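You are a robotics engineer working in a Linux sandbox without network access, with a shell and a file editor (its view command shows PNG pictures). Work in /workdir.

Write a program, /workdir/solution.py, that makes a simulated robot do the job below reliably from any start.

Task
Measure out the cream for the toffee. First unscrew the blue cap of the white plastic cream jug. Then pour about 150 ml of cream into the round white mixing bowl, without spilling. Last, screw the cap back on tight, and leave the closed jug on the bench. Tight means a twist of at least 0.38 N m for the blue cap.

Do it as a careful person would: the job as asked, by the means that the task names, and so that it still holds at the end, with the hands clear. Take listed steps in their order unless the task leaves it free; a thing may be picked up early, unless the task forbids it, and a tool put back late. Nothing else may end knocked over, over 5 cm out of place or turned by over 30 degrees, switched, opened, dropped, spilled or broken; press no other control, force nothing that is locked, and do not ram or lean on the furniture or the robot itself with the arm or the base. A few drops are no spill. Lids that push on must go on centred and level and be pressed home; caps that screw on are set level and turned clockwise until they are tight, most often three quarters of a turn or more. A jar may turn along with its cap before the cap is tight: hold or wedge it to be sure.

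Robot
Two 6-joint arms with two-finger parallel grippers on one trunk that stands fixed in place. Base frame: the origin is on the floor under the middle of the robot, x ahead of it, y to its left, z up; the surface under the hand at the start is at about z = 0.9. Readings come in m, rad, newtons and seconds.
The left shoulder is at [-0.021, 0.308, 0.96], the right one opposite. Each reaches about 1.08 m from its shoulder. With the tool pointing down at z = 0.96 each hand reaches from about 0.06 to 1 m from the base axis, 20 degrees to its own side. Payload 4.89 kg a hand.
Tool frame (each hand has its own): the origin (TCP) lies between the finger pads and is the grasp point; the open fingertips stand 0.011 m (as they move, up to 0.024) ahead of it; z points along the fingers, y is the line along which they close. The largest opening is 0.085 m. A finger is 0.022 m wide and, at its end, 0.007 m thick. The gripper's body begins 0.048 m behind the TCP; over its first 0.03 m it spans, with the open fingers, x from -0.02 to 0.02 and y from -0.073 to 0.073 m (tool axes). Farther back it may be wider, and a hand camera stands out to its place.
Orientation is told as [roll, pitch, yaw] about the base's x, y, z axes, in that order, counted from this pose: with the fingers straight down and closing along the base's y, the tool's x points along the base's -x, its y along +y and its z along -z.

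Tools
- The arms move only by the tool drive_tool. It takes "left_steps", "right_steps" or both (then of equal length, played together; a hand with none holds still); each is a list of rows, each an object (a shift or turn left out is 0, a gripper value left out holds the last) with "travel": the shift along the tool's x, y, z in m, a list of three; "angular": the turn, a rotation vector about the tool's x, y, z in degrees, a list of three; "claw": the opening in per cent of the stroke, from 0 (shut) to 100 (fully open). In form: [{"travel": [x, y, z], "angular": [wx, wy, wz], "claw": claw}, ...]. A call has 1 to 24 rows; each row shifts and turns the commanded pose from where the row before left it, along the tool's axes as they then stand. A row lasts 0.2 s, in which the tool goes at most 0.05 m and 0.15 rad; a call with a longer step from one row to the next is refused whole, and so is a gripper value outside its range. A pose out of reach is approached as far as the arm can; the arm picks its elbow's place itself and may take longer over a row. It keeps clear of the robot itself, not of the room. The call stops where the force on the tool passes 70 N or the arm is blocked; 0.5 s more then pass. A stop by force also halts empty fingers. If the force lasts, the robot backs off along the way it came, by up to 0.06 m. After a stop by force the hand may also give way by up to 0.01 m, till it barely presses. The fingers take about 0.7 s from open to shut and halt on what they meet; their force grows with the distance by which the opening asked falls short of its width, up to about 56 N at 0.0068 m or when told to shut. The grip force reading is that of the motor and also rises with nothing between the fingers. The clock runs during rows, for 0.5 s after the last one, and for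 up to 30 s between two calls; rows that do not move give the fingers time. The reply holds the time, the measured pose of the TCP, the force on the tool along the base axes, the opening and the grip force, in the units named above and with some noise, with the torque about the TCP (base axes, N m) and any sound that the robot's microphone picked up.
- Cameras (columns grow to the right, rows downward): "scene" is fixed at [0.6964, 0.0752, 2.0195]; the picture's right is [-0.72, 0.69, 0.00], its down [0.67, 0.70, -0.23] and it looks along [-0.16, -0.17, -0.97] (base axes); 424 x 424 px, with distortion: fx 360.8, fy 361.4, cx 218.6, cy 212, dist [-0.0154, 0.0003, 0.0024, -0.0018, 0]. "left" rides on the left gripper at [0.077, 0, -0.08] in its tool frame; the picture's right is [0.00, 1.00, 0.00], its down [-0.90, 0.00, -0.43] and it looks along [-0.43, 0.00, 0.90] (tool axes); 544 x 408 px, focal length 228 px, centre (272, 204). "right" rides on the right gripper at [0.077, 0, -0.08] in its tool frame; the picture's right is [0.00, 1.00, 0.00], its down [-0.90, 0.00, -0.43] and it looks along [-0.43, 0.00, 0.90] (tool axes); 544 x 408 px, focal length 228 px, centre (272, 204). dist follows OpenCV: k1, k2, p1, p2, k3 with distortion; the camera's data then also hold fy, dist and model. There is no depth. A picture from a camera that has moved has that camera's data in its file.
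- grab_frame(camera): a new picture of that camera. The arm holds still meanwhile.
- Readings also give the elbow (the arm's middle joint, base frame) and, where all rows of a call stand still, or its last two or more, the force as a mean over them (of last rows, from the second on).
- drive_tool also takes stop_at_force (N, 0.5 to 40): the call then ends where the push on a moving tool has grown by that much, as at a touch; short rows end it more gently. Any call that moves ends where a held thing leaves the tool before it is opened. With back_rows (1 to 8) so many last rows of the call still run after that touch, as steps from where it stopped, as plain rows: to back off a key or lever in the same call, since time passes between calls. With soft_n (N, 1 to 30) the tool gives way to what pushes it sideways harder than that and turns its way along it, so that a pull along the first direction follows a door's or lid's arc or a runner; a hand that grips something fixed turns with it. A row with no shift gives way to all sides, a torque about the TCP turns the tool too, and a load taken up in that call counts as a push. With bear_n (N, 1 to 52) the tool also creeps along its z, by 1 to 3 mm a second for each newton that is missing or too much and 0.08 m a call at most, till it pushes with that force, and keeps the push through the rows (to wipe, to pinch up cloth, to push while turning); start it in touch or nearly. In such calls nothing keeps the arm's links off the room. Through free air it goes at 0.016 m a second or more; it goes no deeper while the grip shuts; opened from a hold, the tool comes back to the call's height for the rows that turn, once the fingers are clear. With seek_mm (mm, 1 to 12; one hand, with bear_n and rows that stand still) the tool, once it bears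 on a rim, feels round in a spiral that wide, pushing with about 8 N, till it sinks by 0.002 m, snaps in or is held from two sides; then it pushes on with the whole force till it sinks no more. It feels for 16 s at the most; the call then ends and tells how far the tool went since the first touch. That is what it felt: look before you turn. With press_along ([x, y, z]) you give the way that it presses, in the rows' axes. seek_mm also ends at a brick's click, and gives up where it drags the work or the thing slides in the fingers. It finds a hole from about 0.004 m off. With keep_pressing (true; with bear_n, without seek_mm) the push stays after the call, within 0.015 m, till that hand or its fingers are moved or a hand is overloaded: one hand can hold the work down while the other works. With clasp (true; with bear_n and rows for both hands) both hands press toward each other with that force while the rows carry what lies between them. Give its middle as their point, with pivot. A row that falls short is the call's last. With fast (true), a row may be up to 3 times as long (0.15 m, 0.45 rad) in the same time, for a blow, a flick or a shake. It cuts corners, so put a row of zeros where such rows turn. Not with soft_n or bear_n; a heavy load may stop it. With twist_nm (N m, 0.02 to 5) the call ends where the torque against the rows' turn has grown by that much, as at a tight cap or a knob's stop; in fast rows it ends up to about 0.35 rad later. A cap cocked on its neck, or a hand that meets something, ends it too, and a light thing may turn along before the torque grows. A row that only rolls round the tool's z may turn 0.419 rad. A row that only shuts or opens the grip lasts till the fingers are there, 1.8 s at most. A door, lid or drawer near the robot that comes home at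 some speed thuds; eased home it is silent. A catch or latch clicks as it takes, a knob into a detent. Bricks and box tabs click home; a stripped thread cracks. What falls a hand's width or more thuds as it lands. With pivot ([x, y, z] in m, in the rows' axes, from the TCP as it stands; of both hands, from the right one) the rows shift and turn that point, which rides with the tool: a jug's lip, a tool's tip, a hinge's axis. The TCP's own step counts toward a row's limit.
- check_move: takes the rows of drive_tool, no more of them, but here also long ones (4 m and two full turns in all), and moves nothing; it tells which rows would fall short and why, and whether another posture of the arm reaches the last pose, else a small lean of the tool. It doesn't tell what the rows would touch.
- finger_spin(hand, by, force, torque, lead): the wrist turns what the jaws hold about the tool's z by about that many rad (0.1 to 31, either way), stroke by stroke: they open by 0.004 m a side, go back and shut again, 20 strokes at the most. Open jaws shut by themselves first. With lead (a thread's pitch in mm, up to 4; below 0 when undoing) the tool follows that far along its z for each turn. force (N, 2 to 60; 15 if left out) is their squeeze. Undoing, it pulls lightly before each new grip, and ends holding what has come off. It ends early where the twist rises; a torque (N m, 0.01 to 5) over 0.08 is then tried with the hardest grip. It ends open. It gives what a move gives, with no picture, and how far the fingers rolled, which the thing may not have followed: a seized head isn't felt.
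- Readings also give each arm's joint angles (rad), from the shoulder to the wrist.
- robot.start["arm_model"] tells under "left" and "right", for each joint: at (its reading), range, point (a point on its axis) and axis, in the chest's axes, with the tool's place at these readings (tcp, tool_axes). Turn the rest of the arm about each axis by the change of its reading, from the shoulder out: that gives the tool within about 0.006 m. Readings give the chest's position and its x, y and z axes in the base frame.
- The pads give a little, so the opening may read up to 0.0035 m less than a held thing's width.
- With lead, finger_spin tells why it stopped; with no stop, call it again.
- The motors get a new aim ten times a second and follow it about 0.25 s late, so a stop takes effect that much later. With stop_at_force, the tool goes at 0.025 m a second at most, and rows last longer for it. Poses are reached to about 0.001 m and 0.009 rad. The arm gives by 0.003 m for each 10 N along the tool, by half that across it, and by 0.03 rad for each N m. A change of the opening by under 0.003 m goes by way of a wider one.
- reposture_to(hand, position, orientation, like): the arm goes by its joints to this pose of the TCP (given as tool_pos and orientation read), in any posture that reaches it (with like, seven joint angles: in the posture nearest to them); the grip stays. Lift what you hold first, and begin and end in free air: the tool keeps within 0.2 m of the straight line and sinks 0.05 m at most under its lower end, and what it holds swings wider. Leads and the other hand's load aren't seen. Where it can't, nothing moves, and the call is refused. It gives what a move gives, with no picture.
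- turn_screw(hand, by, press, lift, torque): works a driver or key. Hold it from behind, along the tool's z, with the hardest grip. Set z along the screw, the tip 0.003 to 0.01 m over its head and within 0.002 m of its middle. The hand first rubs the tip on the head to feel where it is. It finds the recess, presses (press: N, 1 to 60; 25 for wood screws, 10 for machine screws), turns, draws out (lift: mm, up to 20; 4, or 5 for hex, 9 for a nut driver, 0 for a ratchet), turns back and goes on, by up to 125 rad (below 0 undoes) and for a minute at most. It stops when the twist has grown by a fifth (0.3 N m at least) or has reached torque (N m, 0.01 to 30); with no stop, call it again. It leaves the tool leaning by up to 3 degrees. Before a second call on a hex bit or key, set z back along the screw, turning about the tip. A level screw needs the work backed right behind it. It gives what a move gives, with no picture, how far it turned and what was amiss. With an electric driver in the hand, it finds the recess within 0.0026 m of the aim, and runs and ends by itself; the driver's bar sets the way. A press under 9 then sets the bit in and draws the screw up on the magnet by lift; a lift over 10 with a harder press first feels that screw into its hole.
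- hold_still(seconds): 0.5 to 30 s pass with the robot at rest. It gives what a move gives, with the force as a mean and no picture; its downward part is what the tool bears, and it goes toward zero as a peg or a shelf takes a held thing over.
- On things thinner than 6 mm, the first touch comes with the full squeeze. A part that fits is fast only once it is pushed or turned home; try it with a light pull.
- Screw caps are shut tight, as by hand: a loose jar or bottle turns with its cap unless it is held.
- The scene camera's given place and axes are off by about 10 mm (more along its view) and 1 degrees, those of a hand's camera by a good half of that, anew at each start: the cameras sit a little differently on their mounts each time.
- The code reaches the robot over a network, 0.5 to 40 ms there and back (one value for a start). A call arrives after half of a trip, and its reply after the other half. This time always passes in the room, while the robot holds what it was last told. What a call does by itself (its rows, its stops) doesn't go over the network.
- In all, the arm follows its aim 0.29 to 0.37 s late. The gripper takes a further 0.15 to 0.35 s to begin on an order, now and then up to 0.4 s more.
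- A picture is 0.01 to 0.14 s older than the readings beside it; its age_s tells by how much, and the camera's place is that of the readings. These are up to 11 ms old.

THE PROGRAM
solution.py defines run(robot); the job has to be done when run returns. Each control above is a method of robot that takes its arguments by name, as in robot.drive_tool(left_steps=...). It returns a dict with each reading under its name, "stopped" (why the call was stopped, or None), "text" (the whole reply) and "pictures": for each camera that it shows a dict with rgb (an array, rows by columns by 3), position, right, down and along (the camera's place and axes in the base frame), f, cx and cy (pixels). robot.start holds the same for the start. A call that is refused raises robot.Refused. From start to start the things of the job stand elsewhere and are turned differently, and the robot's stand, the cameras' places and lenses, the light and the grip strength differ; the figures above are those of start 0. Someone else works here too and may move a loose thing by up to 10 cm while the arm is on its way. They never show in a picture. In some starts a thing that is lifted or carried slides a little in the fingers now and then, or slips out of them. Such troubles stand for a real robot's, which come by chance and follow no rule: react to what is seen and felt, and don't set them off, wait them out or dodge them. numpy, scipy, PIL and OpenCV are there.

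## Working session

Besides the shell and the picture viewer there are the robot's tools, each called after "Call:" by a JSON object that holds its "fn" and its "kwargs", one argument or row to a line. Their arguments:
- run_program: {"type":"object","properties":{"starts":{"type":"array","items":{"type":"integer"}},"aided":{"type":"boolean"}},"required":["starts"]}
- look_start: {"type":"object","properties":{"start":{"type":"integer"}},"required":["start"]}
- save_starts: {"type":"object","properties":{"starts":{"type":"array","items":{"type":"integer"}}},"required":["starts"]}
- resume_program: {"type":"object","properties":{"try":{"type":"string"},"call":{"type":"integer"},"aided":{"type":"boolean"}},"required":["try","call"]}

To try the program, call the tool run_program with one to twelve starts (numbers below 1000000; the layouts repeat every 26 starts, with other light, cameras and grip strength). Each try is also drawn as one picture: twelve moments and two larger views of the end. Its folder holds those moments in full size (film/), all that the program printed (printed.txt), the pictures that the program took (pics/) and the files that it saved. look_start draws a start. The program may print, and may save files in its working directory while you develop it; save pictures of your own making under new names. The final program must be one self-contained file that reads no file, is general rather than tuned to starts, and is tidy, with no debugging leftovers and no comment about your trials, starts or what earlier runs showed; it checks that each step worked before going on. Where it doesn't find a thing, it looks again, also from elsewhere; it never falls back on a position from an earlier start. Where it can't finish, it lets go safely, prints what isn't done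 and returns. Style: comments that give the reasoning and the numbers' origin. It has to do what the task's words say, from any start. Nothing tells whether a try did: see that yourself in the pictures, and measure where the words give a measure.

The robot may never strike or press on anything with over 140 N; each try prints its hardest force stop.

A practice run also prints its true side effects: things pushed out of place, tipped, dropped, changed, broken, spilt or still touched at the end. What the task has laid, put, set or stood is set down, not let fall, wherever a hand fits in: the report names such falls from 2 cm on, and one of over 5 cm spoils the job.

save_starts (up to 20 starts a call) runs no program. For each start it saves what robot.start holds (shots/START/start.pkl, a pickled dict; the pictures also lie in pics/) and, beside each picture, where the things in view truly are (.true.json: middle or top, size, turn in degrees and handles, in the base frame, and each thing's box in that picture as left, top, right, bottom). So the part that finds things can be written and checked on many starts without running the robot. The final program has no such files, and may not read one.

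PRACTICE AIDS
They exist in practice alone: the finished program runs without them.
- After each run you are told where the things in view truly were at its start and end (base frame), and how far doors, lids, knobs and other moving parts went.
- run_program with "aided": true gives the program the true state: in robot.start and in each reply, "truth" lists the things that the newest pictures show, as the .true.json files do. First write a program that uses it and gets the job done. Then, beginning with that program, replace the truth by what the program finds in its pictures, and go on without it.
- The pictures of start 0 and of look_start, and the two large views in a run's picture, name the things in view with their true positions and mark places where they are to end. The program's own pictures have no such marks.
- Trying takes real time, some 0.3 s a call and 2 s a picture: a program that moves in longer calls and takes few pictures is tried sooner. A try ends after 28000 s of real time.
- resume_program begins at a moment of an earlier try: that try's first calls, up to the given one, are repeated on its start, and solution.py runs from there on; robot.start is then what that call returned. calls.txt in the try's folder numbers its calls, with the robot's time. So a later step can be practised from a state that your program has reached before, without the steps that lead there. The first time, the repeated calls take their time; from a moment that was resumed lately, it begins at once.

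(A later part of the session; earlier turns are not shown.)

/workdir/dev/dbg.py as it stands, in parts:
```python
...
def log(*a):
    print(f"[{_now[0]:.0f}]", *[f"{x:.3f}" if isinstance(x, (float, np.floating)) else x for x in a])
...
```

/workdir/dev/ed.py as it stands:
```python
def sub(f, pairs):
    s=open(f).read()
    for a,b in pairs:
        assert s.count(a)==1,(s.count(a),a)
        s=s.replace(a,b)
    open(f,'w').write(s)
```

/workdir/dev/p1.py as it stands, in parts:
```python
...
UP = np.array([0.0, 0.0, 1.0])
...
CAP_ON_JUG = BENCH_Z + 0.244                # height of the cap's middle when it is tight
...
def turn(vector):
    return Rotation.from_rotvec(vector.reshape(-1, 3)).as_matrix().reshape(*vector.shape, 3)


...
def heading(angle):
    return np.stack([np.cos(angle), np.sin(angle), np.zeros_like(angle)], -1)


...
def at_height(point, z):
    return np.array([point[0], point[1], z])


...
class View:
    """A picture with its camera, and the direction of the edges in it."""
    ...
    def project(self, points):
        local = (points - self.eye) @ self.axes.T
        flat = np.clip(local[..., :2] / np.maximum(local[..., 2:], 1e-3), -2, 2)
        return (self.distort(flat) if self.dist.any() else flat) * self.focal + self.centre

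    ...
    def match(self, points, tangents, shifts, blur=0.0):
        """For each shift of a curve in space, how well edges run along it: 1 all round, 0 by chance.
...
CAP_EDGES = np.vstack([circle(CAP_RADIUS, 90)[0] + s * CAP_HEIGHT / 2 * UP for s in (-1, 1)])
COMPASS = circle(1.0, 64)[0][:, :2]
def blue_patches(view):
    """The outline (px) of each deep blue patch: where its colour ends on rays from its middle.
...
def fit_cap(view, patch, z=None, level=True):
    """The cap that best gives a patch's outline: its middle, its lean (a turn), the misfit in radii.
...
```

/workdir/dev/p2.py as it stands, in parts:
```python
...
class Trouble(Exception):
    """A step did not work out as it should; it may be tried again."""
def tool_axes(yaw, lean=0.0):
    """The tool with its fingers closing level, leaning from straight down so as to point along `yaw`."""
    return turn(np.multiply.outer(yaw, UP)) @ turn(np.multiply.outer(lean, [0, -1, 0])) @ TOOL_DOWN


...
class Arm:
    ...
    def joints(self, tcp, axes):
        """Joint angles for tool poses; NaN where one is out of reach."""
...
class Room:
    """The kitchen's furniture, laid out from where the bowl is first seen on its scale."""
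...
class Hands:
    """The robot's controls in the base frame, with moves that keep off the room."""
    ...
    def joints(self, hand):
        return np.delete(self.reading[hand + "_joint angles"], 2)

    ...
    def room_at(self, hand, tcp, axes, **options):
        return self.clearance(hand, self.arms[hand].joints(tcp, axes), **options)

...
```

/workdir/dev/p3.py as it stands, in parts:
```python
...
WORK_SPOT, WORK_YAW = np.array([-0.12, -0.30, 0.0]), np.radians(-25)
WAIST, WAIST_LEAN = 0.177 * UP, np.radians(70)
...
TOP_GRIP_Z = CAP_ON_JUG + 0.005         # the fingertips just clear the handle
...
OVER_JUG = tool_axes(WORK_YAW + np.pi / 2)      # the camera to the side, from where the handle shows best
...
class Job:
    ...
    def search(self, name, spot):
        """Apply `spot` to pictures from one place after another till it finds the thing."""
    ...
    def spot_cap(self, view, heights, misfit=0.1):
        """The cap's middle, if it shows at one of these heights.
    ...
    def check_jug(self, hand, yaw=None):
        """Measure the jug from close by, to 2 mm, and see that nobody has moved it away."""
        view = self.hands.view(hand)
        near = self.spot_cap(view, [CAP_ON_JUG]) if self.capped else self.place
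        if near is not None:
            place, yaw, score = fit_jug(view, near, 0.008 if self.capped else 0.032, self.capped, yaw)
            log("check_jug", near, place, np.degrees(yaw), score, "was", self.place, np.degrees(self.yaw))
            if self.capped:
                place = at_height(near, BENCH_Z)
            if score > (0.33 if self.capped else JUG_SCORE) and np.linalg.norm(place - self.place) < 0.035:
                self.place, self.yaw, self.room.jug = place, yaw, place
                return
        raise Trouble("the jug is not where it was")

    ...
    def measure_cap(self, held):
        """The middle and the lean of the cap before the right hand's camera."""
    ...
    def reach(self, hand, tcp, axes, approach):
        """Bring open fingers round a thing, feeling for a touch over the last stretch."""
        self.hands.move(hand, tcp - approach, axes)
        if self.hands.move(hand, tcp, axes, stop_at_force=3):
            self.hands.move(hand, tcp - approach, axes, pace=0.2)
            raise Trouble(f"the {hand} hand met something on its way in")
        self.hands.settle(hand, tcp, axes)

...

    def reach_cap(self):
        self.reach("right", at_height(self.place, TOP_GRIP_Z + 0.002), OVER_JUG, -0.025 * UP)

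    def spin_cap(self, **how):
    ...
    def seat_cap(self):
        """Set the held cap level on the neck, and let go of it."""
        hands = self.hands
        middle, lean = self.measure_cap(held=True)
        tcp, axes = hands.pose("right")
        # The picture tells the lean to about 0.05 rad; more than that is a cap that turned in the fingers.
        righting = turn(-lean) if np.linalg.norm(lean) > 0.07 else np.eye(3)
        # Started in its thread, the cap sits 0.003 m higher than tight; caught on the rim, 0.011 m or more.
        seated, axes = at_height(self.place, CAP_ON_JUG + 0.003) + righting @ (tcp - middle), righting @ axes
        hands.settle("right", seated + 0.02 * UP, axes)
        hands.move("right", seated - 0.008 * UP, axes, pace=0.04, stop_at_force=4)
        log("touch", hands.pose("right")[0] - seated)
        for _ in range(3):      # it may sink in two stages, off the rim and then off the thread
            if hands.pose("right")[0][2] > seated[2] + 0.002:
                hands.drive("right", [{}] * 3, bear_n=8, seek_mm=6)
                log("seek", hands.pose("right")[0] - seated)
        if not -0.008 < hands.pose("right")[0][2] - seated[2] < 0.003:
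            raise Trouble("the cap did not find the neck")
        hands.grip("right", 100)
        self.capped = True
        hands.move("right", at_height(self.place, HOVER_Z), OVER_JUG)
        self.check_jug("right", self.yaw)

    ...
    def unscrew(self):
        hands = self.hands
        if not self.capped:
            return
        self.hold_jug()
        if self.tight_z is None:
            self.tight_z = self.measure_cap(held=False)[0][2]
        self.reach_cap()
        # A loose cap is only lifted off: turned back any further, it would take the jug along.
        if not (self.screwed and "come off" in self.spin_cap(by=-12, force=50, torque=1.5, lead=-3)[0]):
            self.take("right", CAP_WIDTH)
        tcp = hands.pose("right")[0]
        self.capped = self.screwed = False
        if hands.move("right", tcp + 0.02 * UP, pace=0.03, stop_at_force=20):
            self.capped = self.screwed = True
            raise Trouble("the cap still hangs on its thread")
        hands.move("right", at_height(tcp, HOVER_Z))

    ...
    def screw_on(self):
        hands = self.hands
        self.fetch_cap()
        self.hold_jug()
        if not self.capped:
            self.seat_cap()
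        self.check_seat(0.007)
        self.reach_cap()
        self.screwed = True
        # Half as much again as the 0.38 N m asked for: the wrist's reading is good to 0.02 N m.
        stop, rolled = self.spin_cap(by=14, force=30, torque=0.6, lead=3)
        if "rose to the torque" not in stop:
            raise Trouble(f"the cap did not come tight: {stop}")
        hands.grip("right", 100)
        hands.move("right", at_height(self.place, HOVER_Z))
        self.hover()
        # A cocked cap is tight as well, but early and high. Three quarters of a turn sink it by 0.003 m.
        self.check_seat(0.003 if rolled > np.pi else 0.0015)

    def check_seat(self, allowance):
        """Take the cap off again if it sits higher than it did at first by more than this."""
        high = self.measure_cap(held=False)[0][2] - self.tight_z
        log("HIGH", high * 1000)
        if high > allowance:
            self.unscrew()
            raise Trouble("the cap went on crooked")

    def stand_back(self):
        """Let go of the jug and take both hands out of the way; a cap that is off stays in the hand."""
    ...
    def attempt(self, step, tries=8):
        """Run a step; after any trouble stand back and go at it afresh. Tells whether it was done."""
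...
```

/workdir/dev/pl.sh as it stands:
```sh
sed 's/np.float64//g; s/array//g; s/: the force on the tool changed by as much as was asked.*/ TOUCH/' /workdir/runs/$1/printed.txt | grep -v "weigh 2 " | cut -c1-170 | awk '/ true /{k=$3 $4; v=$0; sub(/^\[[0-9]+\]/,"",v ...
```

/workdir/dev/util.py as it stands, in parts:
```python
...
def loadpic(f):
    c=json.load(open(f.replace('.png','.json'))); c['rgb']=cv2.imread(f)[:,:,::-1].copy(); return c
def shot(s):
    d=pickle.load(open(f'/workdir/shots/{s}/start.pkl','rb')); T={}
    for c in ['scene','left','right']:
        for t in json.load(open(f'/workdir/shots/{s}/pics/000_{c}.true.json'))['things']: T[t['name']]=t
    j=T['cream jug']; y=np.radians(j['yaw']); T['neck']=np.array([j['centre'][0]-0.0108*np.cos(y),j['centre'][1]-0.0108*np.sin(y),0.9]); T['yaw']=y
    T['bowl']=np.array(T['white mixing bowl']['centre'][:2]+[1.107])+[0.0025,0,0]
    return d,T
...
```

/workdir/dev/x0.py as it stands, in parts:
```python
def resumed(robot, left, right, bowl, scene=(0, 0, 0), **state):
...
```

View /workdir/runs/027_start23/film.png

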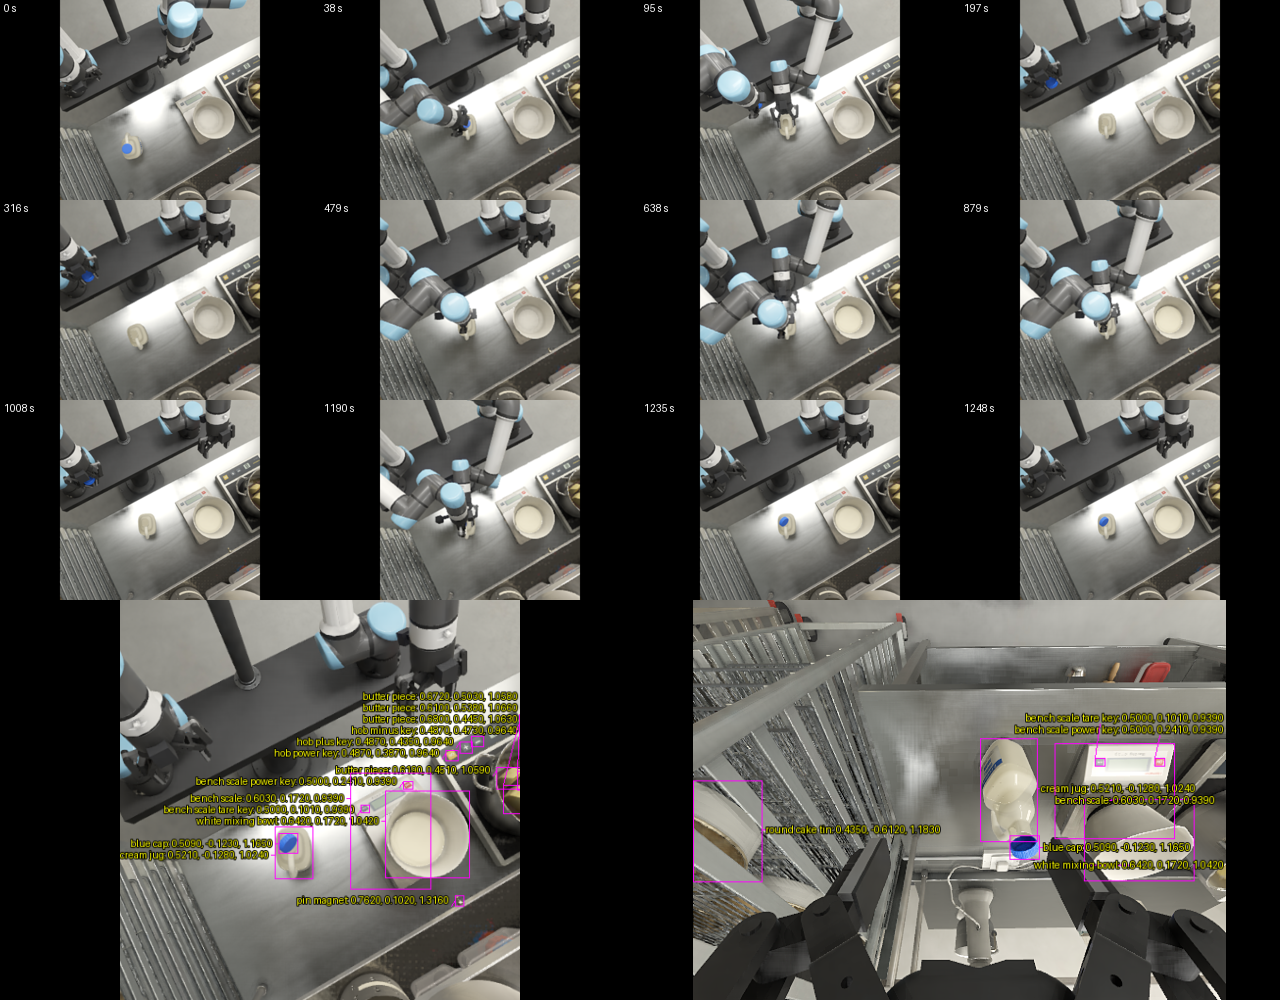

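```bash
cd /workdir; python3 - <<'E'
import re
for l in open('runs/027_start23/trace.txt'):
    t=float(l.split()[0])
    if 94<t<127 or 214<t<232 or 272<t<283 or 360<t<374 or 426<t<442 or 494<t<515:
        m=re.search(r"\('l', (.*?)\) ",l)
        print(l.split("('l'")[0][:60], m.group(1), l[l.rfind(') ')+1:][:150].strip())
E
cat runs/027_start23/calls.txt | sed -n 40,60p | cut -c1-200
```

```text
95.3 drive_tool {'right_steps': 17}  [0.5138, -0.1205, 1.078], [-0.014, -1.22, -0.358], [-1.5, 1.1, -0.9], [-0.11, 0.0, -0.04], 0.0579 []
97.0 drive_tool {'left_steps': 5}  [0.514, -0.1212, 1.1076], [-0.003, -1.218, -0.367], [0.7, 0.1, -10.7], [-0.02, 0.02, 0.02], 0.0579 []
98.0 hold_still {'seconds': 0.5}  [0.5138, -0.1211, 1.1077], [-0.004, -1.22, -0.365], [0.12, -0.01, -10.58], [-0.02, 0.0, 0.01], 0.0579 []
118.5 hold_still {'seconds': 20}  [0.5138, -0.1211, 1.1077], [-0.004, -1.22, -0.365], [0.01, -0.04, -10.36], [-0.02, 0.01, 0.01], 0.0579 []
121.8 drive_tool {'left_steps': 23, 'stop_at_force': 6}  [0.5462, -0.0801, 1.1335], [-0.909, -1.027, 0.56], [-0.8, -0.3, 0.2], [0.02, -0.01, 0.01], 0.0622 stopped in row 9 (left hand): the force on the tool changed by as much as was asked; the commanded pose now lies on the row's line, as far along as t
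123.3 hold_still {'seconds': 1}  [0.5461, -0.0794, 1.1336], [-0.899, -1.037, 0.56], [0.68, 0.79, 1.61], [0.52, -0.28, 0.03], 0.034 []
125.2 drive_tool {'left_steps': 1}  [0.5463, -0.0799, 1.1331], [-0.901, -1.035, 0.56], [0.12, -0.08, 1.01], [0.03, -0.03, 0.0], 0.0849 []
214.1 drive_tool {'left_steps': 2}  [0.5102, -0.1227, 1.078], [0.0, -1.218, -0.419], [0.1, -0.7, -0.3], [0.02, 0.0, -0.05], 0.085 []
216.1 drive_tool {'left_steps': 1}  [0.5111, -0.1218, 1.0788], [-0.003, -1.222, -0.414], [0.92, 1.43, 1.7], [0.01, 0.01, -0.05], 0.0579 []
218.6 drive_tool {'right_steps': 6}  [0.5111, -0.1217, 1.0787], [-0.005, -1.222, -0.412], [1.7, 2.2, 2.7], [-0.03, -0.08, -0.01], 0.0579 []
220.3 drive_tool {'left_steps': 5}  [0.5103, -0.1226, 1.1067], [-0.003, -1.22, -0.415], [-0.5, -1.1, -9.5], [-0.02, 0.03, 0.01], 0.0579 []
221.3 hold_still {'seconds': 0.5}  [0.5103, -0.1226, 1.1066], [-0.003, -1.22, -0.415], [0.14, 0.19, -10.55], [0.0, 0.0, 0.0], 0.0579 []
225.1 drive_tool {'left_steps': 23, 'stop_at_force': 6}  [0.5504, -0.0756, 1.1391], [-0.958, -0.97, 0.616], [0.0, -0.8, 1.2], [-0.08, 0.05, 0.0], 0.0621 stopped in row 10 (left hand): the force on the tool changed by as much as was asked; the commanded pose now lies on the row's line, as far along as
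226.6 hold_still {'seconds': 1}  [0.5505, -0.0746, 1.1357], [-0.93, -0.975, 0.595], [0.11, 0.71, 0.19], [0.62, 0.06, -0.02], 0.0292 []
228.2 drive_tool {'left_steps': 1}  [0.5496, -0.075, 1.1379], [-0.953, -0.969, 0.613], [-0.21, -0.25, -1.65], [-0.01, 0.03, -0.03], 0.0853 []
231.0 drive_tool {'right_steps': 11}  [0.5494, -0.0749, 1.138], [-0.955, -0.969, 0.613], [0.1, -0.5, 1.7], [-0.07, 0.01, -0.03], 0.0853 []
272.6 drive_tool {'left_steps': 4}  [0.5254, -0.1872, 1.1911], [0.002, -0.344, -0.143], [-0.3, 1.0, -0.3], [-0.02, 0.03, 0.02], 0.0853 []
275.0 drive_tool {'left_steps': 4, 'stop_at_force': 3}  [0.5399, -0.1885, 1.1495], [0.0, -0.351, -0.143], [-0.6, -0.8, 0.1], [-0.02, 0.02, 0.0], 0.0853 []
276.6 drive_tool {'left_steps': 1}  [0.5397, -0.1888, 1.1498], [0.0, -0.351, -0.143], [0.09, -0.8, 0.44], [0.02, 0.05, -0.03], 0.0292 []
278.0 drive_tool {'left_steps': 4}  [0.5411, -0.1896, 1.1712], [-0.003, -0.353, -0.143], [-1.4, -2.3, 2.4], [0.05, 0.03, -0.06], 0.0277 []
279.6 drive_tool {'left_steps': 1}  [0.5414, -0.1887, 1.1686], [-0.003, -0.353, -0.143], [-0.26, -0.44, 0.79], [-0.03, -0.01, 0.04], 0.0853 []
280.8 drive_tool {'right_steps': 3}  [0.5414, -0.1887, 1.1686], [-0.003, -0.353, -0.143], [0.0, -0.4, 0.5], [-0.01, -0.01, -0.03], 0.0853 []
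282.0 drive_tool {'left_steps': 3}  [0.5398, -0.189, 1.2002], [-0.003, -0.353, -0.143], [0.9, -0.2, -0.9], [0.01, 0.01, 0.0], 0.0853 []
361.8 drive_tool {'left_steps': 1}  [0.5127, -0.1214, 1.0784], [-0.002, -1.22, -0.417], [0.13, 1.69, 1.91], [-0.07, -0.15, 0.01], 0.058 []
364.3 drive_tool {'right_steps': 6}  [0.5125, -0.1215, 1.0784], [-0.002, -1.22, -0.417], [-1.0, 2.6, 2.9], [0.04, -0.01, -0.03], 0.058 []
367.1 drive_tool {'left_steps': 5}  [0.5128, -0.1218, 1.1087], [-0.005, -1.222, -0.412], [-1.4, 1.5, 2.6], [-0.05, -0.11, 0.01], 0.0522 []
368.1 hold_still {'seconds': 0.5}  [0.5127, -0.1218, 1.1087], [-0.005, -1.222, -0.412], [-1.76, 1.34, 3.27], [-0.05, -0.13, 0.0], 0.0522 []
369.6 hold_still {'seconds': 1}  [0.5127, -0.1218, 1.1087], [-0.005, -1.222, -0.412], [-1.78, 1.2, 3.31], [-0.07, -0.14, -0.01], 0.0522 []
370.8 drive_tool {'left_steps': 1}  [0.513, -0.122, 1.1068], [-0.005, -1.222, -0.412], [-0.26, 0.11, 0.98], [0.03, 0.02, 0.04], 0.0853 []
373.6 drive_tool {'right_steps': 11}  [0.513, -0.122, 1.1068], [-0.007, -1.222, -0.412], [0.6, -0.3, 0.5], [-0.02, 0.0, -0.01], 0.0853 []
427.2 drive_tool {'left_steps': 1}  [0.5117, -0.1224, 1.0776], [-0.01, -1.227, -0.407], [0.07, 1.8, 1.41], [0.0, 0.0, 0.02], 0.0587 []
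429.7 drive_tool {'right_steps': 6}  [0.5118, -0.1222, 1.0776], [-0.016, -1.227, -0.405], [-0.7, 3.3, 2.1], [-0.05, -0.04, 0.05], 0.0587 []
432.9 drive_tool {'left_steps': 5}  [0.5129, -0.1242, 1.1062], [-0.009, -1.22, -0.408], [-0.1, 0.6, -2.7], [0.04, 0.02, -0.02], 0.0523 []
433.9 hold_still {'seconds': 0.5}  [0.513, -0.1243, 1.1062], [-0.014, -1.22, -0.405], [0.07, 0.52, -3.07], [0.02, -0.01, 0.03], 0.0523 []
435.4 hold_still {'seconds': 1}  [0.513, -0.1243, 1.1062], [-0.014, -1.22, -0.405], [0.17, 0.15, -4.08], [0.01, 0.0, 0.02], 0.0523 []
438.1 drive_tool {'left_steps': 1}  [0.5132, -0.1244, 1.105], [-0.018, -1.222, -0.402], [-0.22, 0.29, -0.87], [-0.01, -0.03, 0.03], 0.0848 []
441.0 drive_tool {'right_steps': 11}  [0.5132, -0.1244, 1.1049], [-0.018, -1.222, -0.402], [0.0, 0.2, -0.8], [-0.01, 0.03, 0.02], 0.0848 []
494.9 drive_tool {'left_steps': 1}  [0.5138, -0.1263, 1.0777], [0.0, -1.223, -0.36], [-0.25, 1.83, 1.7], [-0.12, -0.24, 0.15], 0.0588 []
497.1 drive_tool {'right_steps': 5}  [0.5135, -0.1264, 1.0778], [-0.002, -1.222, -0.358], [-1.1, 3.6, 2.3], [0.0, 0.03, -0.07], 0.0588 []
498.9 drive_tool {'left_steps': 5}  [0.5142, -0.1266, 1.1061], [0.005, -1.222, -0.363], [0.2, 0.1, -9.8], [-0.01, 0.0, -0.03], 0.0588 []
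499.9 hold_still {'seconds': 0.5}  [0.5142, -0.1266, 1.1061], [0.005, -1.222, -0.363], [-0.09, 0.13, -10.3], [0.01, 0.04, -0.04], 0.0588 []
510.6 drive_tool {'left_steps': 23, 'stop_at_force': 6}  [0.6164, 0.0773, 1.1772], [-1.356, -0.352, 1.021], [0.0, -0.4, -10.0], [1.0, -0.11, 0.01], 0.0581 []
512.1 drive_tool {'left_steps': 4, 'pivot': [-0.066839430640 [0.6166, 0.0762, 1.1908], [-1.426, -0.178, 1.039], [0.9, 0.3, -10.4], [0.95, -0.11, 0.02], 0.0581 []
514.6 hold_still {'seconds': 2}  [0.6169, 0.076, 1.1907], [-1.426, -0.178, 1.039], [0.09, -0.01, -10.22], [1.02, -0.11, 0.01], 0.0581 []
40 91.3 s drive_tool
41 95.3 s drive_tool
42 95.3 s grab_frame
43 97.0 s drive_tool
44 98.0 s hold_still
45 118.5 s hold_still
46 121.8 s drive_tool
47 123.3 s hold_still
48 125.2 s drive_tool
49 128.0 s drive_tool
50 130.2 s drive_tool
51 133.3 s drive_tool
52 133.3 s grab_frame
53 166.1 s drive_tool
54 166.1 s grab_frame
55 169.7 s drive_tool
56 173.1 s drive_tool
57 173.1 s grab_frame
58 174.5 s drive_tool
59 176.9 s drive_tool
60 177.8 s drive_tool
```

```bash
cd /workdir; cat > dev/creep.py <<'E'
import re,sys,glob,ast
for d in sorted(sum([glob.glob(f'/workdir/runs/{p}_*') for p in sys.argv[1:]],[])):
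    try: tr=[(float(l.split()[0]), ast.literal_eval('('+re.search(r"\('r', (.*?)\) ",l).group(1)+')')) for l in open(d+'/trace.txt')]
    except Exception as e: print(d,e); continue
    out=[]
    for l in open(d+'/printed.txt'):
        m=re.match(r"\[(\d+)\] measure_cap \[(.*?)\] \[(.*?)\]",l)
        if m and m.group(3).strip()!='0. 0. 0.':
            t=int(m.group(1)); z=float(m.group(2).split()[2])
            r=[x for x in tr if x[0]<t+0.6][-1][1]
            out.append(f"t={t} dz={1000*(z-r[0][2]):.1f} w={r[4]}")
        m=re.match(r"\[(\d+)\] (touch|seek) \[(.*?)\]",l)
        if m: out.append(f"{m.group(2)} {1000*float(m.group(3).split()[2]):.1f}")
    print(d.split('/')[-1], '; '.join(out)[:300])
E
python3 dev/creep.py 020 021 022 023 024 025 026 027; sh dev/pl.sh 027_start16 | grep -v " true \|check_\|spot_" | tail -30
```

```text
020_start23 t=87 dz=-0.2 w=0.0432; touch 19.4; seek 18.9; seek 18.3; seek 19.5; t=199 dz=-4.5 w=0.0422; touch -2.8
021_start23 
022_start23 
023_start23 
024_start23 
025_start2003 t=244 dz=-11.0 w=0.043; touch -2.1
025_start2004 t=273 dz=-8.7 w=0.0434; touch -1.6
025_start2020 t=238 dz=-9.3 w=0.0433; touch -0.8
026_start2005 t=275 dz=-10.1 w=0.0433; touch -2.1
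026_start2008 t=249 dz=-10.0 w=0.0434; touch 6.4; seek -2.0
026_start2010 t=256 dz=-9.5 w=0.0432; touch -1.2
026_start2015 t=259 dz=-9.9 w=0.0433; touch -2.3
026_start2017 t=243 dz=-8.7 w=0.0422; touch -1.5
026_start2021 t=242 dz=-10.8 w=0.0432; touch -2.1
026_start2026 t=267 dz=-9.2 w=0.0426; touch 5.5; seek -2.8
026_start2027 t=246 dz=-9.7 w=0.043; touch 6.0; seek -2.4
027_start12 t=236 dz=-8.7 w=0.0424; touch -2.1
027_start16 t=452 dz=-4.3 w=0.0425; touch 6.6; seek -1.7
027_start20 t=249 dz=-9.2 w=0.0433; touch -1.5
027_start23 t=646 dz=4.0 w=0.042; touch 6.6; seek 5.1; seek 5.0; seek 5.7; t=764 dz=8.3 w=0.042; touch 9.7; seek 9.9; seek 9.8; seek 9.7; t=881 dz=12.1 w=0.0414; touch 13.4; seek 13.2; seek 13.4; seek 13.4; t=998 dz=23.9 w=0.0449; t=1057 dz=25.7 w=0.0466; touch 18.9; seek 32.4; seek 27.8; seek 27.9; t=1166 dz=2
027_start4 t=249 dz=-7.8 w=0.0425; touch 6.9; seek -1.5
027_start9 t=289 dz=-9.7 w=0.0433; touch 5.7; seek -2.3
[6] plan right 0.020 0.063 [105.   0.  96.]
[6] plan left 0.548 0.105 [45.  0. 96.]
[27] set_down 10.275 [-1.0891 -0.6535  0.    ]
[30]   STOP drive_tool stopped in row 10 (right hand) TOUCH
[49] measure_cap [ 0.5225 -0.1239  1.1433] [0. 0. 0.] 0.015
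[75]   STOP finger_spin it has come off its thread and is still held -4.887
pour: the jug no longer hangs in the left hand
[172] pour plan 0.003 [0.6206 0.0782 1.1773]
[177]   STOP drive_tool stopped in row 13 (left hand) TOUCH
[187] set_down 10.315 [-4.0502  0.5786  0.    ]
[192]   STOP drive_tool stopped in row 13 (left hand) TOUCH
pour: the jug slipped or met something on its way to the bowl
[257] pour plan 0.003 [0.6207 0.0786 1.1783]
[342] weigh 15 138.691 est 140.249 3.330 surplus [-208.8061 -194.2262] lag 6.366 10.341
[380] weigh 15 139.600 est 141.347 2.852 surplus [-231.846  -209.7006] lag 6.073 10.339
[413] weigh 15 155.053 est 153.927 3.572 surplus [-208.5548 -193.7301] lag 6.512 10.341
[430] set_down 8.787 [-2.8526  0.6792  0.    ]
[435]   STOP drive_tool stopped in row 14 (left hand) TOUCH
[452] measure_cap [ 0.5284 -0.1238  1.2236] [-0.0063 -0.0138  0.    ] 0.005
[458]   STOP drive_tool stopped in row 13 (right hand) TOUCH
[458] touch [ 0.0005 -0.0006  0.0066]
[463]   STOP drive_tool stopped in row 3 (right hand): it sank and bears again, or is held from two sides; the commanded pose is now t 
[463] seek [-0.0017 -0.0012 -0.0017]
[466] measure_cap [ 0.5296 -0.1245  1.1458] [0. 0. 0.] 0.012
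[466] HIGH 2.547
[499]   STOP finger_spin the twist at the wrist rose to the torque asked for 4.311
[504] measure_cap [ 0.5273 -0.1239  1.1431] [0. 0. 0.] 0.011
[504] HIGH -0.232
Poured 154 ml of cream, by weight.
[516] END real 1393.467 cpu 99.101
```

```bash
cd /workdir; cat > dev/creep2.py <<'E'
import re,sys,glob,ast,numpy as np
from scipy.spatial.transform import Rotation
d='/workdir/runs/'+sys.argv[1]
tr=[(float(l.split()[0]), ast.literal_eval('('+re.search(r"\('r', (.*?)\) ",l).group(1)+')'), 'right_steps' in l) for l in open(d+'/trace.txt')]
last=0
for l in open(d+'/printed.txt'):
    m=re.match(r"\[(\d+)\] +true blue cap (\[.*?\]) (\S+) (\S+)",l)
    if m:
        t=int(m.group(1)); c=np.array(eval(m.group(2)))
        rr=[x for x in tr if x[0]<t+0.6]
        if not rr: continue
        r=rr[-1][1]
        ax=Rotation.from_euler('xyz',r[1]).as_matrix()@np.diag([-1,1,-1])
        rel=(c-r[0])@ax
        if np.linalg.norm(rel)<0.04: print(t, np.round(rel*1000,1), r[4], 'right moves', sum(x[2] for x in rr if x[0]>last+0.6), 'yaw', round(float(m.group(3))-np.degrees(r[1][2])))
        last=t
E
python3 dev/creep2.py 027_start23 | head -32; python3 dev/creep2.py 027_start16;  python3 dev/creep2.py 027_start4; python3 dev/creep2.py 027_start12; grep -n "finger_spin" runs/027_start23/trace.txt | cut -c1-900
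```

```text
95 [ 0.6 -0.1  8.6] 0.0431 right moves 5 yaw 92
133 [ 1.2 -0.1  8. ] 0.0424 right moves 1 yaw 102
166 [ 1.2 -0.1  2. ] 0.042 right moves 1 yaw 102
173 [ 1.1 -0.5  1.1] 0.042 right moves 1 yaw 102
200 [ 1.4 -0.7  1.4] 0.042 right moves 1 yaw 102
206 [ 1.3 -0.5  1.6] 0.042 right moves 0 yaw 102
216 [ 1.4 -0.7  1.6] 0.042 right moves 0 yaw 102
219 [ 1.5 -0.6  2. ] 0.042 right moves 1 yaw 102
236 [ 1.1  0.1 -2.9] 0.042 right moves 1 yaw 101
271 [ 1.6  0.3 -3.9] 0.042 right moves 1 yaw 102
286 [ 0.9  0.1 -3.4] 0.042 right moves 1 yaw 101
320 [ 0.8  0.4 -2.8] 0.042 right moves 1 yaw 102
348 [ 1.3  0.1 -3.3] 0.042 right moves 1 yaw 102
354 [ 1.2 -0.1 -3.7] 0.042 right moves 0 yaw 102
362 [ 1.4 -0.3 -3.7] 0.042 right moves 0 yaw 102
364 [ 1.4 -0.  -3.6] 0.042 right moves 1 yaw 102
379 [ 1.2  0.2 -3.7] 0.042 right moves 1 yaw 102
412 [ 1.9  0.  -3. ] 0.042 right moves 1 yaw 102
418 [ 1.3  0.  -3.7] 0.042 right moves 0 yaw 102
427 [ 1.6 -0.1 -3.7] 0.042 right moves 0 yaw 102
430 [ 0.7 -0.2 -6.2] 0.042 right moves 1 yaw 102
447 [ 1.3  0.4 -5.2] 0.042 right moves 1 yaw 102
479 [ 1.3  0.5 -5.5] 0.042 right moves 1 yaw 102
486 [ 1.8  0.1 -5.4] 0.042 right moves 0 yaw 102
495 [ 1.2  0.3 -5.2] 0.042 right moves 0 yaw 102
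497 [ 1.4 -0.  -5.4] 0.042 right moves 1 yaw 103
511 [ 1.3  0.3 -5.5] 0.042 right moves 0 yaw 103
634 [ 1.8  0.3 -5.5] 0.042 right moves 1 yaw 102
637 [ 1.5  0.1 -5.4] 0.042 right moves 0 yaw 102
646 [ 1.6 -0.  -5.4] 0.042 right moves 0 yaw 102
646 [ 1.6 -0.  -5.4] 0.042 right moves 0 yaw 102
715 [ 1.3 -0.2 -5.8] 0.042 right moves 9 yaw 102
85 [-0.3  0.3  7.2] 0.043 right moves 5 yaw 90
100 [-0.7 -0.3  4. ] 0.0429 right moves 1 yaw 107
133 [-0.9  0.1  3.5] 0.0425 right moves 1 yaw 105
140 [-0.3  0.1  3.3] 0.0425 right moves 0 yaw 105
147 [-0.3  0.1  3.3] 0.0425 right moves 0 yaw 105
149 [-0.8  0.6  2.9] 0.0425 right moves 1 yaw 105
205 [-0.4  0.1  3. ] 0.0425 right moves 1 yaw 104
238 [-0.3 -0.2  2.5] 0.0425 right moves 1 yaw 105
244 [-0.3 -0.2  2.6] 0.0425 right moves 0 yaw 105
252 [-0.3 -0.2  2.5] 0.0425 right moves 0 yaw 105
255 [-0.7  0.6  2.6] 0.0425 right moves 1 yaw 105
268 [-0.7 -0.   2.5] 0.0425 right moves 0 yaw 105
441 [-0.9 -0.1  2.8] 0.0425 right moves 1 yaw 105
444 [-1.   0.   2.9] 0.0425 right moves 0 yaw 105
452 [-1.1 -0.   2.9] 0.0425 right moves 0 yaw 105
452 [-1.1 -0.   2.9] 0.0425 right moves 0 yaw 105
96 [-0.2 -0.   6.9] 0.0425 right moves 6 yaw 75
130 [ 0.1 -0.1  6.4] 0.0425 right moves 0 yaw 75
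235 [-0.6 -0.3  6.8] 0.0425 right moves 1 yaw 75
240 [-0.1 -0.5  6.6] 0.0425 right moves 0 yaw 75
249 [-0.2 -0.6  6.7] 0.0425 right moves 0 yaw 75
249 [-0.2 -0.6  6.7] 0.0425 right moves 0 yaw 75
83 [0.2 0.2 6.2] 0.0424 right moves 5 yaw 78
118 [-0.3 -0.2  7.1] 0.0424 right moves 0 yaw 78
224 [-0.3 -0.1  6.9] 0.0424 right moves 1 yaw 78
228 [-0.4 -0.1  7.2] 0.0424 right moves 0 yaw 78
236 [-0.5 -0.1  7.2] 0.0424 right moves 0 yaw 78
236 [-0.5 -0.1  7.2] 0.0424 right moves 0 yaw 78
27:85.7 finger_spin {'hand': 'right', 'by': -12, 'force': 50, 'torque': 1.5, 'lead': -3} ('l', [0.5138, -0.1205, 1.078], [-0.014, -1.22, -0.358], [-2.1, 1.6, -0.8], [-0.11, 0.03, -0.02], 0.0579) ('r', [0.5128, -0.1206, 1.1602], [-0.005, -0.002, 3.053], [-0.4, 0.3, 0.5], [0.01, 0.01, 0.04], 0.0431) it has come off its thread and is still held ['fingers rolled: -5.061', 'strokes: 3']
```

```bash
cd /workdir; cat dev/x0.py; cat dev/x1.py; cat dev/ed.py; cat dev/util.py | head -40; awk '$2>630 && $2<650' runs/027_start23/calls.txt; awk '$2>875 && $2<885' runs/027_start23/calls.txt;  awk '$2>1160 && $2<1170' runs/027_start23/calls.txt; awk '$2>1215 && $2<1236' runs/027_start23/calls.txt
```

```text
def resumed(robot, left, right, bowl, scene=(0, 0, 0), **state):
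    job = Job(robot); h = job.hands
    h.camera_error.update(left=np.array(left), right=np.array(right))
    h.camera_error["scene"] = h.view("scene").axes @ np.array(scene, float)
    job.room = h.room = Room(np.array(bowl))
    for k, v in state.items(): setattr(job, k, v)
    job.room.jug = job.place
    return job

def _run(robot):
    job = resumed(robot, [-0.0009, -0.0102, 0.0108], [-0.0051, 0.0021, -0.0021], [0.635, 0.178, 1.107], place=np.array([0.5149, -0.1235, 0.9]), yaw=np.radians(-22), screwed=False, tight_z=1.1425)
    log("=== loose cap")
    if not job.attempt(job.unscrew, 2): return
    log("=== lay down")
    job.stand_back()
    _, out = job.over_bench(job.room.origin + [-0.1, -0.5, 0])
    job.hands.move("right", job.hands.pose("right")[0] - 0.1 * UP, pace=0.1, stop_at_force=4)
    job.hands.grip("right", 100)
    log("=== screw on")
    job.attempt(job.screw_on, 3)
    job.attempt(job.lay_cap_down, 2)
    job.stand_back()
def sub(f, pairs):
    s=open(f).read()
    for a,b in pairs:
        assert s.count(a)==1,(s.count(a),a)
        s=s.replace(a,b)
    open(f,'w').write(s)
import json,pickle,glob,sys,time
import numpy as np, cv2
np.set_printoptions(precision=4,suppress=True,linewidth=200)
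def loadpic(f):
    c=json.load(open(f.replace('.png','.json'))); c['rgb']=cv2.imread(f)[:,:,::-1].copy(); return c
def shot(s):
    d=pickle.load(open(f'/workdir/shots/{s}/start.pkl','rb')); T={}
    for c in ['scene','left','right']:
        for t in json.load(open(f'/workdir/shots/{s}/pics/000_{c}.true.json'))['things']: T[t['name']]=t
    j=T['cream jug']; y=np.radians(j['yaw']); T['neck']=np.array([j['centre'][0]-0.0108*np.cos(y),j['centre'][1]-0.0108*np.sin(y),0.9]); T['yaw']=y
    T['bowl']=np.array(T['white mixing bowl']['centre'][:2]+[1.107])+[0.0025,0,0]
    return d,T
def overlay(v,pts,k=3,box=None,size=None,txt=''):
    im=cv2.resize(v.rgb.astype(np.uint8)[:,:,::-1],None,fx=k,fy=k,interpolation=cv2.INTER_CUBIC)
    q=(v.project(pts)+0.5)*k
    for x,y in q: cv2.circle(im,(int(x),int(y)),1,(0,0,255),-1)
    if size:
        c=(q.min(0)+q.max(0))/2; r=int((q.max(0)-q.min(0)).max()*1.4); im=cv2.resize(cv2.getRectSubPix(im,(r,r),tuple(map(float,c))),(size,size),interpolation=cv2.INTER_AREA)
    elif box: im=im[box[1]*k:box[3]*k,box[0]*k:box[2]*k].copy()
    cv2.putText(im,txt,(2,12),0,0.42,(0,255,0),1)
    return im
def tile(ims,n,f='/workdir/dev/m.png'):
    ims=ims+[ims[0]*0]*(-len(ims)%n); cv2.imwrite(f,np.vstack([np.hstack(ims[i:i+n]) for i in range(0,len(ims),n)]))
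def calib(G,run,hand):
    import ast
    f=sorted(glob.glob(f'/workdir/runs/{run}/pics/000_{hand}.png'))[0]
    s=int(run.split('start')[1]); d=pickle.load(open(f'/workdir/shots/{s}/start.pkl','rb'))
    R=G['Rotation'].from_euler('xyz',d[hand+'_orientation']).as_matrix()@G['TOOL_DOWN']
    return G['mount_error'](G['View'](loadpic(f)),np.array(d[hand+'_tool_pos']),R)[0]
def rview(G,run,name,err=None):
    v=G['View'](loadpic(f'/workdir/runs/{run}/pics/{name}.png'))
    if err is not None: v.eye+=err@v.axes
    return v
236 632.8 s drive_tool
237 634.4 s drive_tool
238 634.4 s grab_frame
239 636.9 s drive_tool
240 636.9 s grab_frame
241 638.5 s drive_tool
242 641.6 s drive_tool
243 642.6 s drive_tool
244 643.6 s drive_tool
245 645.5 s drive_tool
246 645.5 s grab_frame
247 645.7 s grab_frame
248 647.4 s drive_tool
249 648.4 s drive_tool
250 649.3 s drive_tool
291 877.6 s drive_tool
292 878.6 s drive_tool
293 880.6 s drive_tool
294 880.6 s grab_frame
295 880.7 s grab_frame
296 882.4 s drive_tool
297 883.4 s drive_tool
298 884.3 s drive_tool
356 1163.4 s drive_tool
357 1164.3 s drive_tool
358 1166.3 s drive_tool
359 1166.3 s grab_frame
360 1166.5 s grab_frame
361 1169.3 s drive_tool
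367 1218.9 s drive_tool
368 1220.9 s drive_tool
369 1223.0 s drive_tool
370 1224.6 s drive_tool
371 1228.2 s drive_tool
372 1231.0 s drive_tool
373 1234.2 s drive_tool
374 1234.3 s grab_frame
375 1234.5 s grab_frame
376 1234.7 s grab_frame
377 1234.8 s grab_frame
378 1235.0 s grab_frame
379 1235.1 s grab_frame
```

```bash
cd /workdir/dev; cat > t11.py <<'E'
from util import *
G={}; exec(open('p1.py').read()+open('p2.py').read()+open('p3.py').read(),G); globals().update({k:v for k,v in G.items() if k!='log'})
G['log']=lambda *a:None
class R: pass
for s in (23,0,4,9,12,16,20):
    d,T=shot(s); r=R(); r.start=dict(d); h=Hands(r); h.room=Room(T['bowl'])
    place=h.room.origin+WORK_SPOT
    h.reading['left_joint angles']=np.insert(h.arms['left'].joints(place+WAIST,tool_axes(WORK_YAW,WAIST_LEAN)),2,0)
    out=[]
    for a in (0,45,60,75,90):
        for z in (1.155,1.135):
            out.append(h.room_at('right',at_height(place,z),turn(np.radians(a)*UP)@OVER_JUG,with_jug=False))
    for l in (-0.3,0.3):
        for a in (0,90):
            out.append(h.room_at('right',at_height(place,1.14),tool_axes(WORK_YAW+np.pi/2+np.radians(a),l),with_jug=False))
    print(s,np.array(out))
E
python3 t11.py
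```

```text
23 [-0.0127 -0.0235  0.0112  0.0071  0.0232  0.015   0.0349  0.019   0.0365  0.0174 -0.0203 -0.0014 -0.0203  0.0307]
0 [-0.0127 -0.0235  0.0112  0.0071  0.0232  0.015   0.0349  0.019   0.0365  0.0174 -0.0203 -0.0014 -0.0203  0.0307]
4 [-0.0127 -0.0235  0.0112  0.0071  0.0232  0.015   0.0349  0.019   0.0365  0.0174 -0.0203 -0.0014 -0.0203  0.0307]
9 [-0.0127 -0.0235  0.0112  0.0071  0.0232  0.015   0.0349  0.019   0.0365  0.0174 -0.0203 -0.0014 -0.0203  0.0307]
12 [-0.0127 -0.0235  0.0112  0.0071  0.0232  0.015   0.0349  0.019   0.0365  0.0174 -0.0203 -0.0014 -0.0203  0.0307]
16 [-0.0127 -0.0235  0.0112  0.0071  0.0232  0.015   0.0349  0.019   0.0365  0.0174 -0.0203 -0.0014 -0.0203  0.0307]
20 [-0.0127 -0.0235  0.0112  0.0071  0.0232  0.015   0.0349  0.019   0.0365  0.0174 -0.0203 -0.0014 -0.0203  0.0307]
```

```bash
cd /workdir/dev; ls ../runs/027_start23/pics/*.png | tail -30 | xargs -n1 basename | tr '\n' ' '; cat > t12.py <<'E'
from util import *
G={}; exec(open('p1.py').read()+open('p2.py').read()+open('p3.py').read(),G); globals().update({k:v for k,v in G.items() if k!='log'})
import os
from scipy.spatial import ConvexHull
fs=sorted(glob.glob('/workdir/runs/027_start4/pics/*right.png'))
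v=View(loadpic(fs[-1])); sc=View(loadpic('/workdir/runs/027_start4/pics/000_scene.png'))
m=min([fit_cap(v,p) for p in blue_patches(v)],key=lambda f:f[2])[0]; print(m)
def patch(v,c,l):
    q=v.project(c+CAP_EDGES@turn(l).T); h=ConvexHull(q); o=q.mean(0)
    n,b=h.equations[:,:2],h.equations[:,2]
    t=-(n@o+b)[None]/np.maximum(COMPASS@n.T,1e-9); return o+t.min(1)[:,None]*COMPASS
for tilt,dz in ((0,.003),(0,.012),(10,.007),(20,.008),(30,.009)):
    for a in (0,1.57,3.14,4.71):
        l=np.radians(tilt)*heading(np.array(a)); c=m+dz*UP
        p=patch(v,c,l); f=fit_cap(v,p,CAP_ON_JUG); g=fit_cap(v,p); s=fit_cap(sc,patch(sc,c,l),CAP_ON_JUG)
        print(tilt,dz,a,'spot',(f[0]-c)*1000,round(f[2],3),'measure',(g[0]-c)*1000,round(g[2],3),'scene',round(s[2],3))
        if not tilt: break
E
python3 t12.py
```

```text
320_right.png 322_right.png 328_right.png 329_right.png 343_scene.png 345_right.png 347_right.png 354_right.png 355_right.png 361_scene.png 363_right.png 365_right.png 372_right.png 373_right.png 388_scene.png 390_right.png 392_right.png 397_right.png 398_right.png 413_scene.png 414_scene.png 415_right.png 416_scene.png 417_scene.png 418_right.png 420_right.png 422_scene.png 423_scene.png 424_right.png 426_right.png [ 0.5113 -0.1264  1.1434]
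0 0.003 0 spot [ 0.3525  0.8213 -2.0642] 0.013 measure [ 0.0151  0.0443 -0.1007] 0.001 scene 0.002
0 0.012 0 spot [  2.021    3.0442 -11.3357] 0.084 measure [ 0.0157  0.0465 -0.1023] 0.001 scene 0.012
10 0.007 0 spot [ 0.5662  2.5123 -6.2094] 0.047 measure [ 0.2375  0.3986 -0.0783] 0.012 scene 0.016
10 0.007 1.57 spot [ 0.9441  2.0658 -6.053 ] 0.037 measure [-0.0616  0.3662 -1.1411] 0.019 scene 0.019
10 0.007 3.14 spot [ 0.573   2.1879 -6.0911] 0.033 measure [ 0.2316  0.4287 -2.0027] 0.016 scene 0.019
10 0.007 4.71 spot [ 1.4095  1.811  -6.2612] 0.05 measure [0.1347 0.0197 0.1368] 0.019 scene 0.016
20 0.008 0 spot [ 1.0914  3.259  -7.2139] 0.049 measure [ 0.8121  0.8691 -1.2038] 0.018 scene 0.024
20 0.008 1.57 spot [ 0.681   2.6098 -7.2772] 0.041 measure [ 0.0862  1.6077 -4.218 ] 0.034 scene 0.028
20 0.008 3.14 spot [ 0.9586  1.9037 -7.3742] 0.042 measure [ 0.2315  1.2307 -2.0056] 0.06 scene 0.028
20 0.008 4.71 spot [ 0.975   3.4595 -7.1682] 0.054 measure [0.441  0.0306 0.0359] 0.029 scene 0.024
30 0.009 0 spot [ 2.602   2.3015 -8.2472] 0.06 measure [ 0.7319  0.3421 -1.217 ] 0.016 scene 0.048
30 0.009 1.57 spot [-0.0863  2.8638 -8.4302] 0.057 measure [ 0.7878  1.3807 -2.7474] 0.068 scene 0.029
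30 0.009 3.14 spot [ 0.5574 -0.4887 -8.3843] 0.122 measure [ 0.2205 -0.313  -4.2923] 0.101 scene 0.029
30 0.009 4.71 spot [ 2.726   2.524  -8.3456] 0.066 measure [ 0.5077  0.2542 -0.9623] 0.026 scene 0.049
```

```bash
cd /workdir/dev; python3 - <<'E'
from ed import sub
sub('p3.py',[
('''    def reach_cap(self):
        self.reach("right", at_height(self.place, TOP_GRIP_Z + 0.002), OVER_JUG, -0.025 * UP)
''','''    def reach_cap(self, middle):
        self.reach("right", middle + (TOP_GRIP_Z + 0.002 - self.tight_z) * UP, OVER_JUG, -0.025 * UP)
'''),
('''        # Started in its thread, the cap sits''','''        # If it has slid up the pads, a fingertip would land on the handle first. Beside the neck's flat
        # sides the fingers can go 0.016 m deeper.
        if middle[2] > tcp[2] - 0.005:
            righting = turn(np.pi / 2 * UP) @ righting
        # Started in its thread, the cap sits'''),
('''        if self.tight_z is None:
            self.tight_z = self.measure_cap(held=False)[0][2]
        self.reach_cap()
''','''        middle, _ = self.measure_cap(held=False)
        self.tight_z = self.tight_z or middle[2]
        self.reach_cap(middle)
'''),
('''        self.check_seat(0.007)
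        self.reach_cap()
''','''        self.reach_cap(self.check_seat(0.007))
'''),
('''        """Take the cap off again if it sits higher than it did at first by more than this."""
        high = self.measure_cap(held=False)[0][2] - self.tight_z
        log("HIGH", high * 1000)
        if high > allowance:
            self.unscrew()
            raise Trouble("the cap went on crooked")
''','''        """The cap's middle. If it sits higher than at first by more than the allowance, take it off again."""
        middle, _ = self.measure_cap(held=False)
        log("HIGH", (middle[2] - self.tight_z) * 1000)
        if middle[2] > self.tight_z + allowance:
            self.unscrew()
            raise Trouble("the cap went on crooked")
        return middle
'''),
('''        near = self.spot_cap(view, [CAP_ON_JUG]) if self.capped''','''        near = self.spot_cap(view, [CAP_ON_JUG], 0.16) if self.capped'''),
])
E
cat > x2.py <<'E'

def _run(robot):
    job = resumed(robot, [-0.0009, -0.0102, 0.0108], [-0.0051, 0.0021, -0.0021], [0.635, 0.178, 1.107], place=np.array([0.512, -0.122, 0.9]), yaw=np.radians(-23), screwed=False, capped=False, poured=True, tight_z=1.143)
    job.check_jug("right", job.yaw)
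    job.attempt(job.screw_on, 2)
    job.stand_back()
E
cat p1.py p2.py p3.py dbg.py x0.py x2.py > ../solution.py; python3 -m pyflakes ../solution.py 2>/dev/null | head
```

```text
(no output)
```

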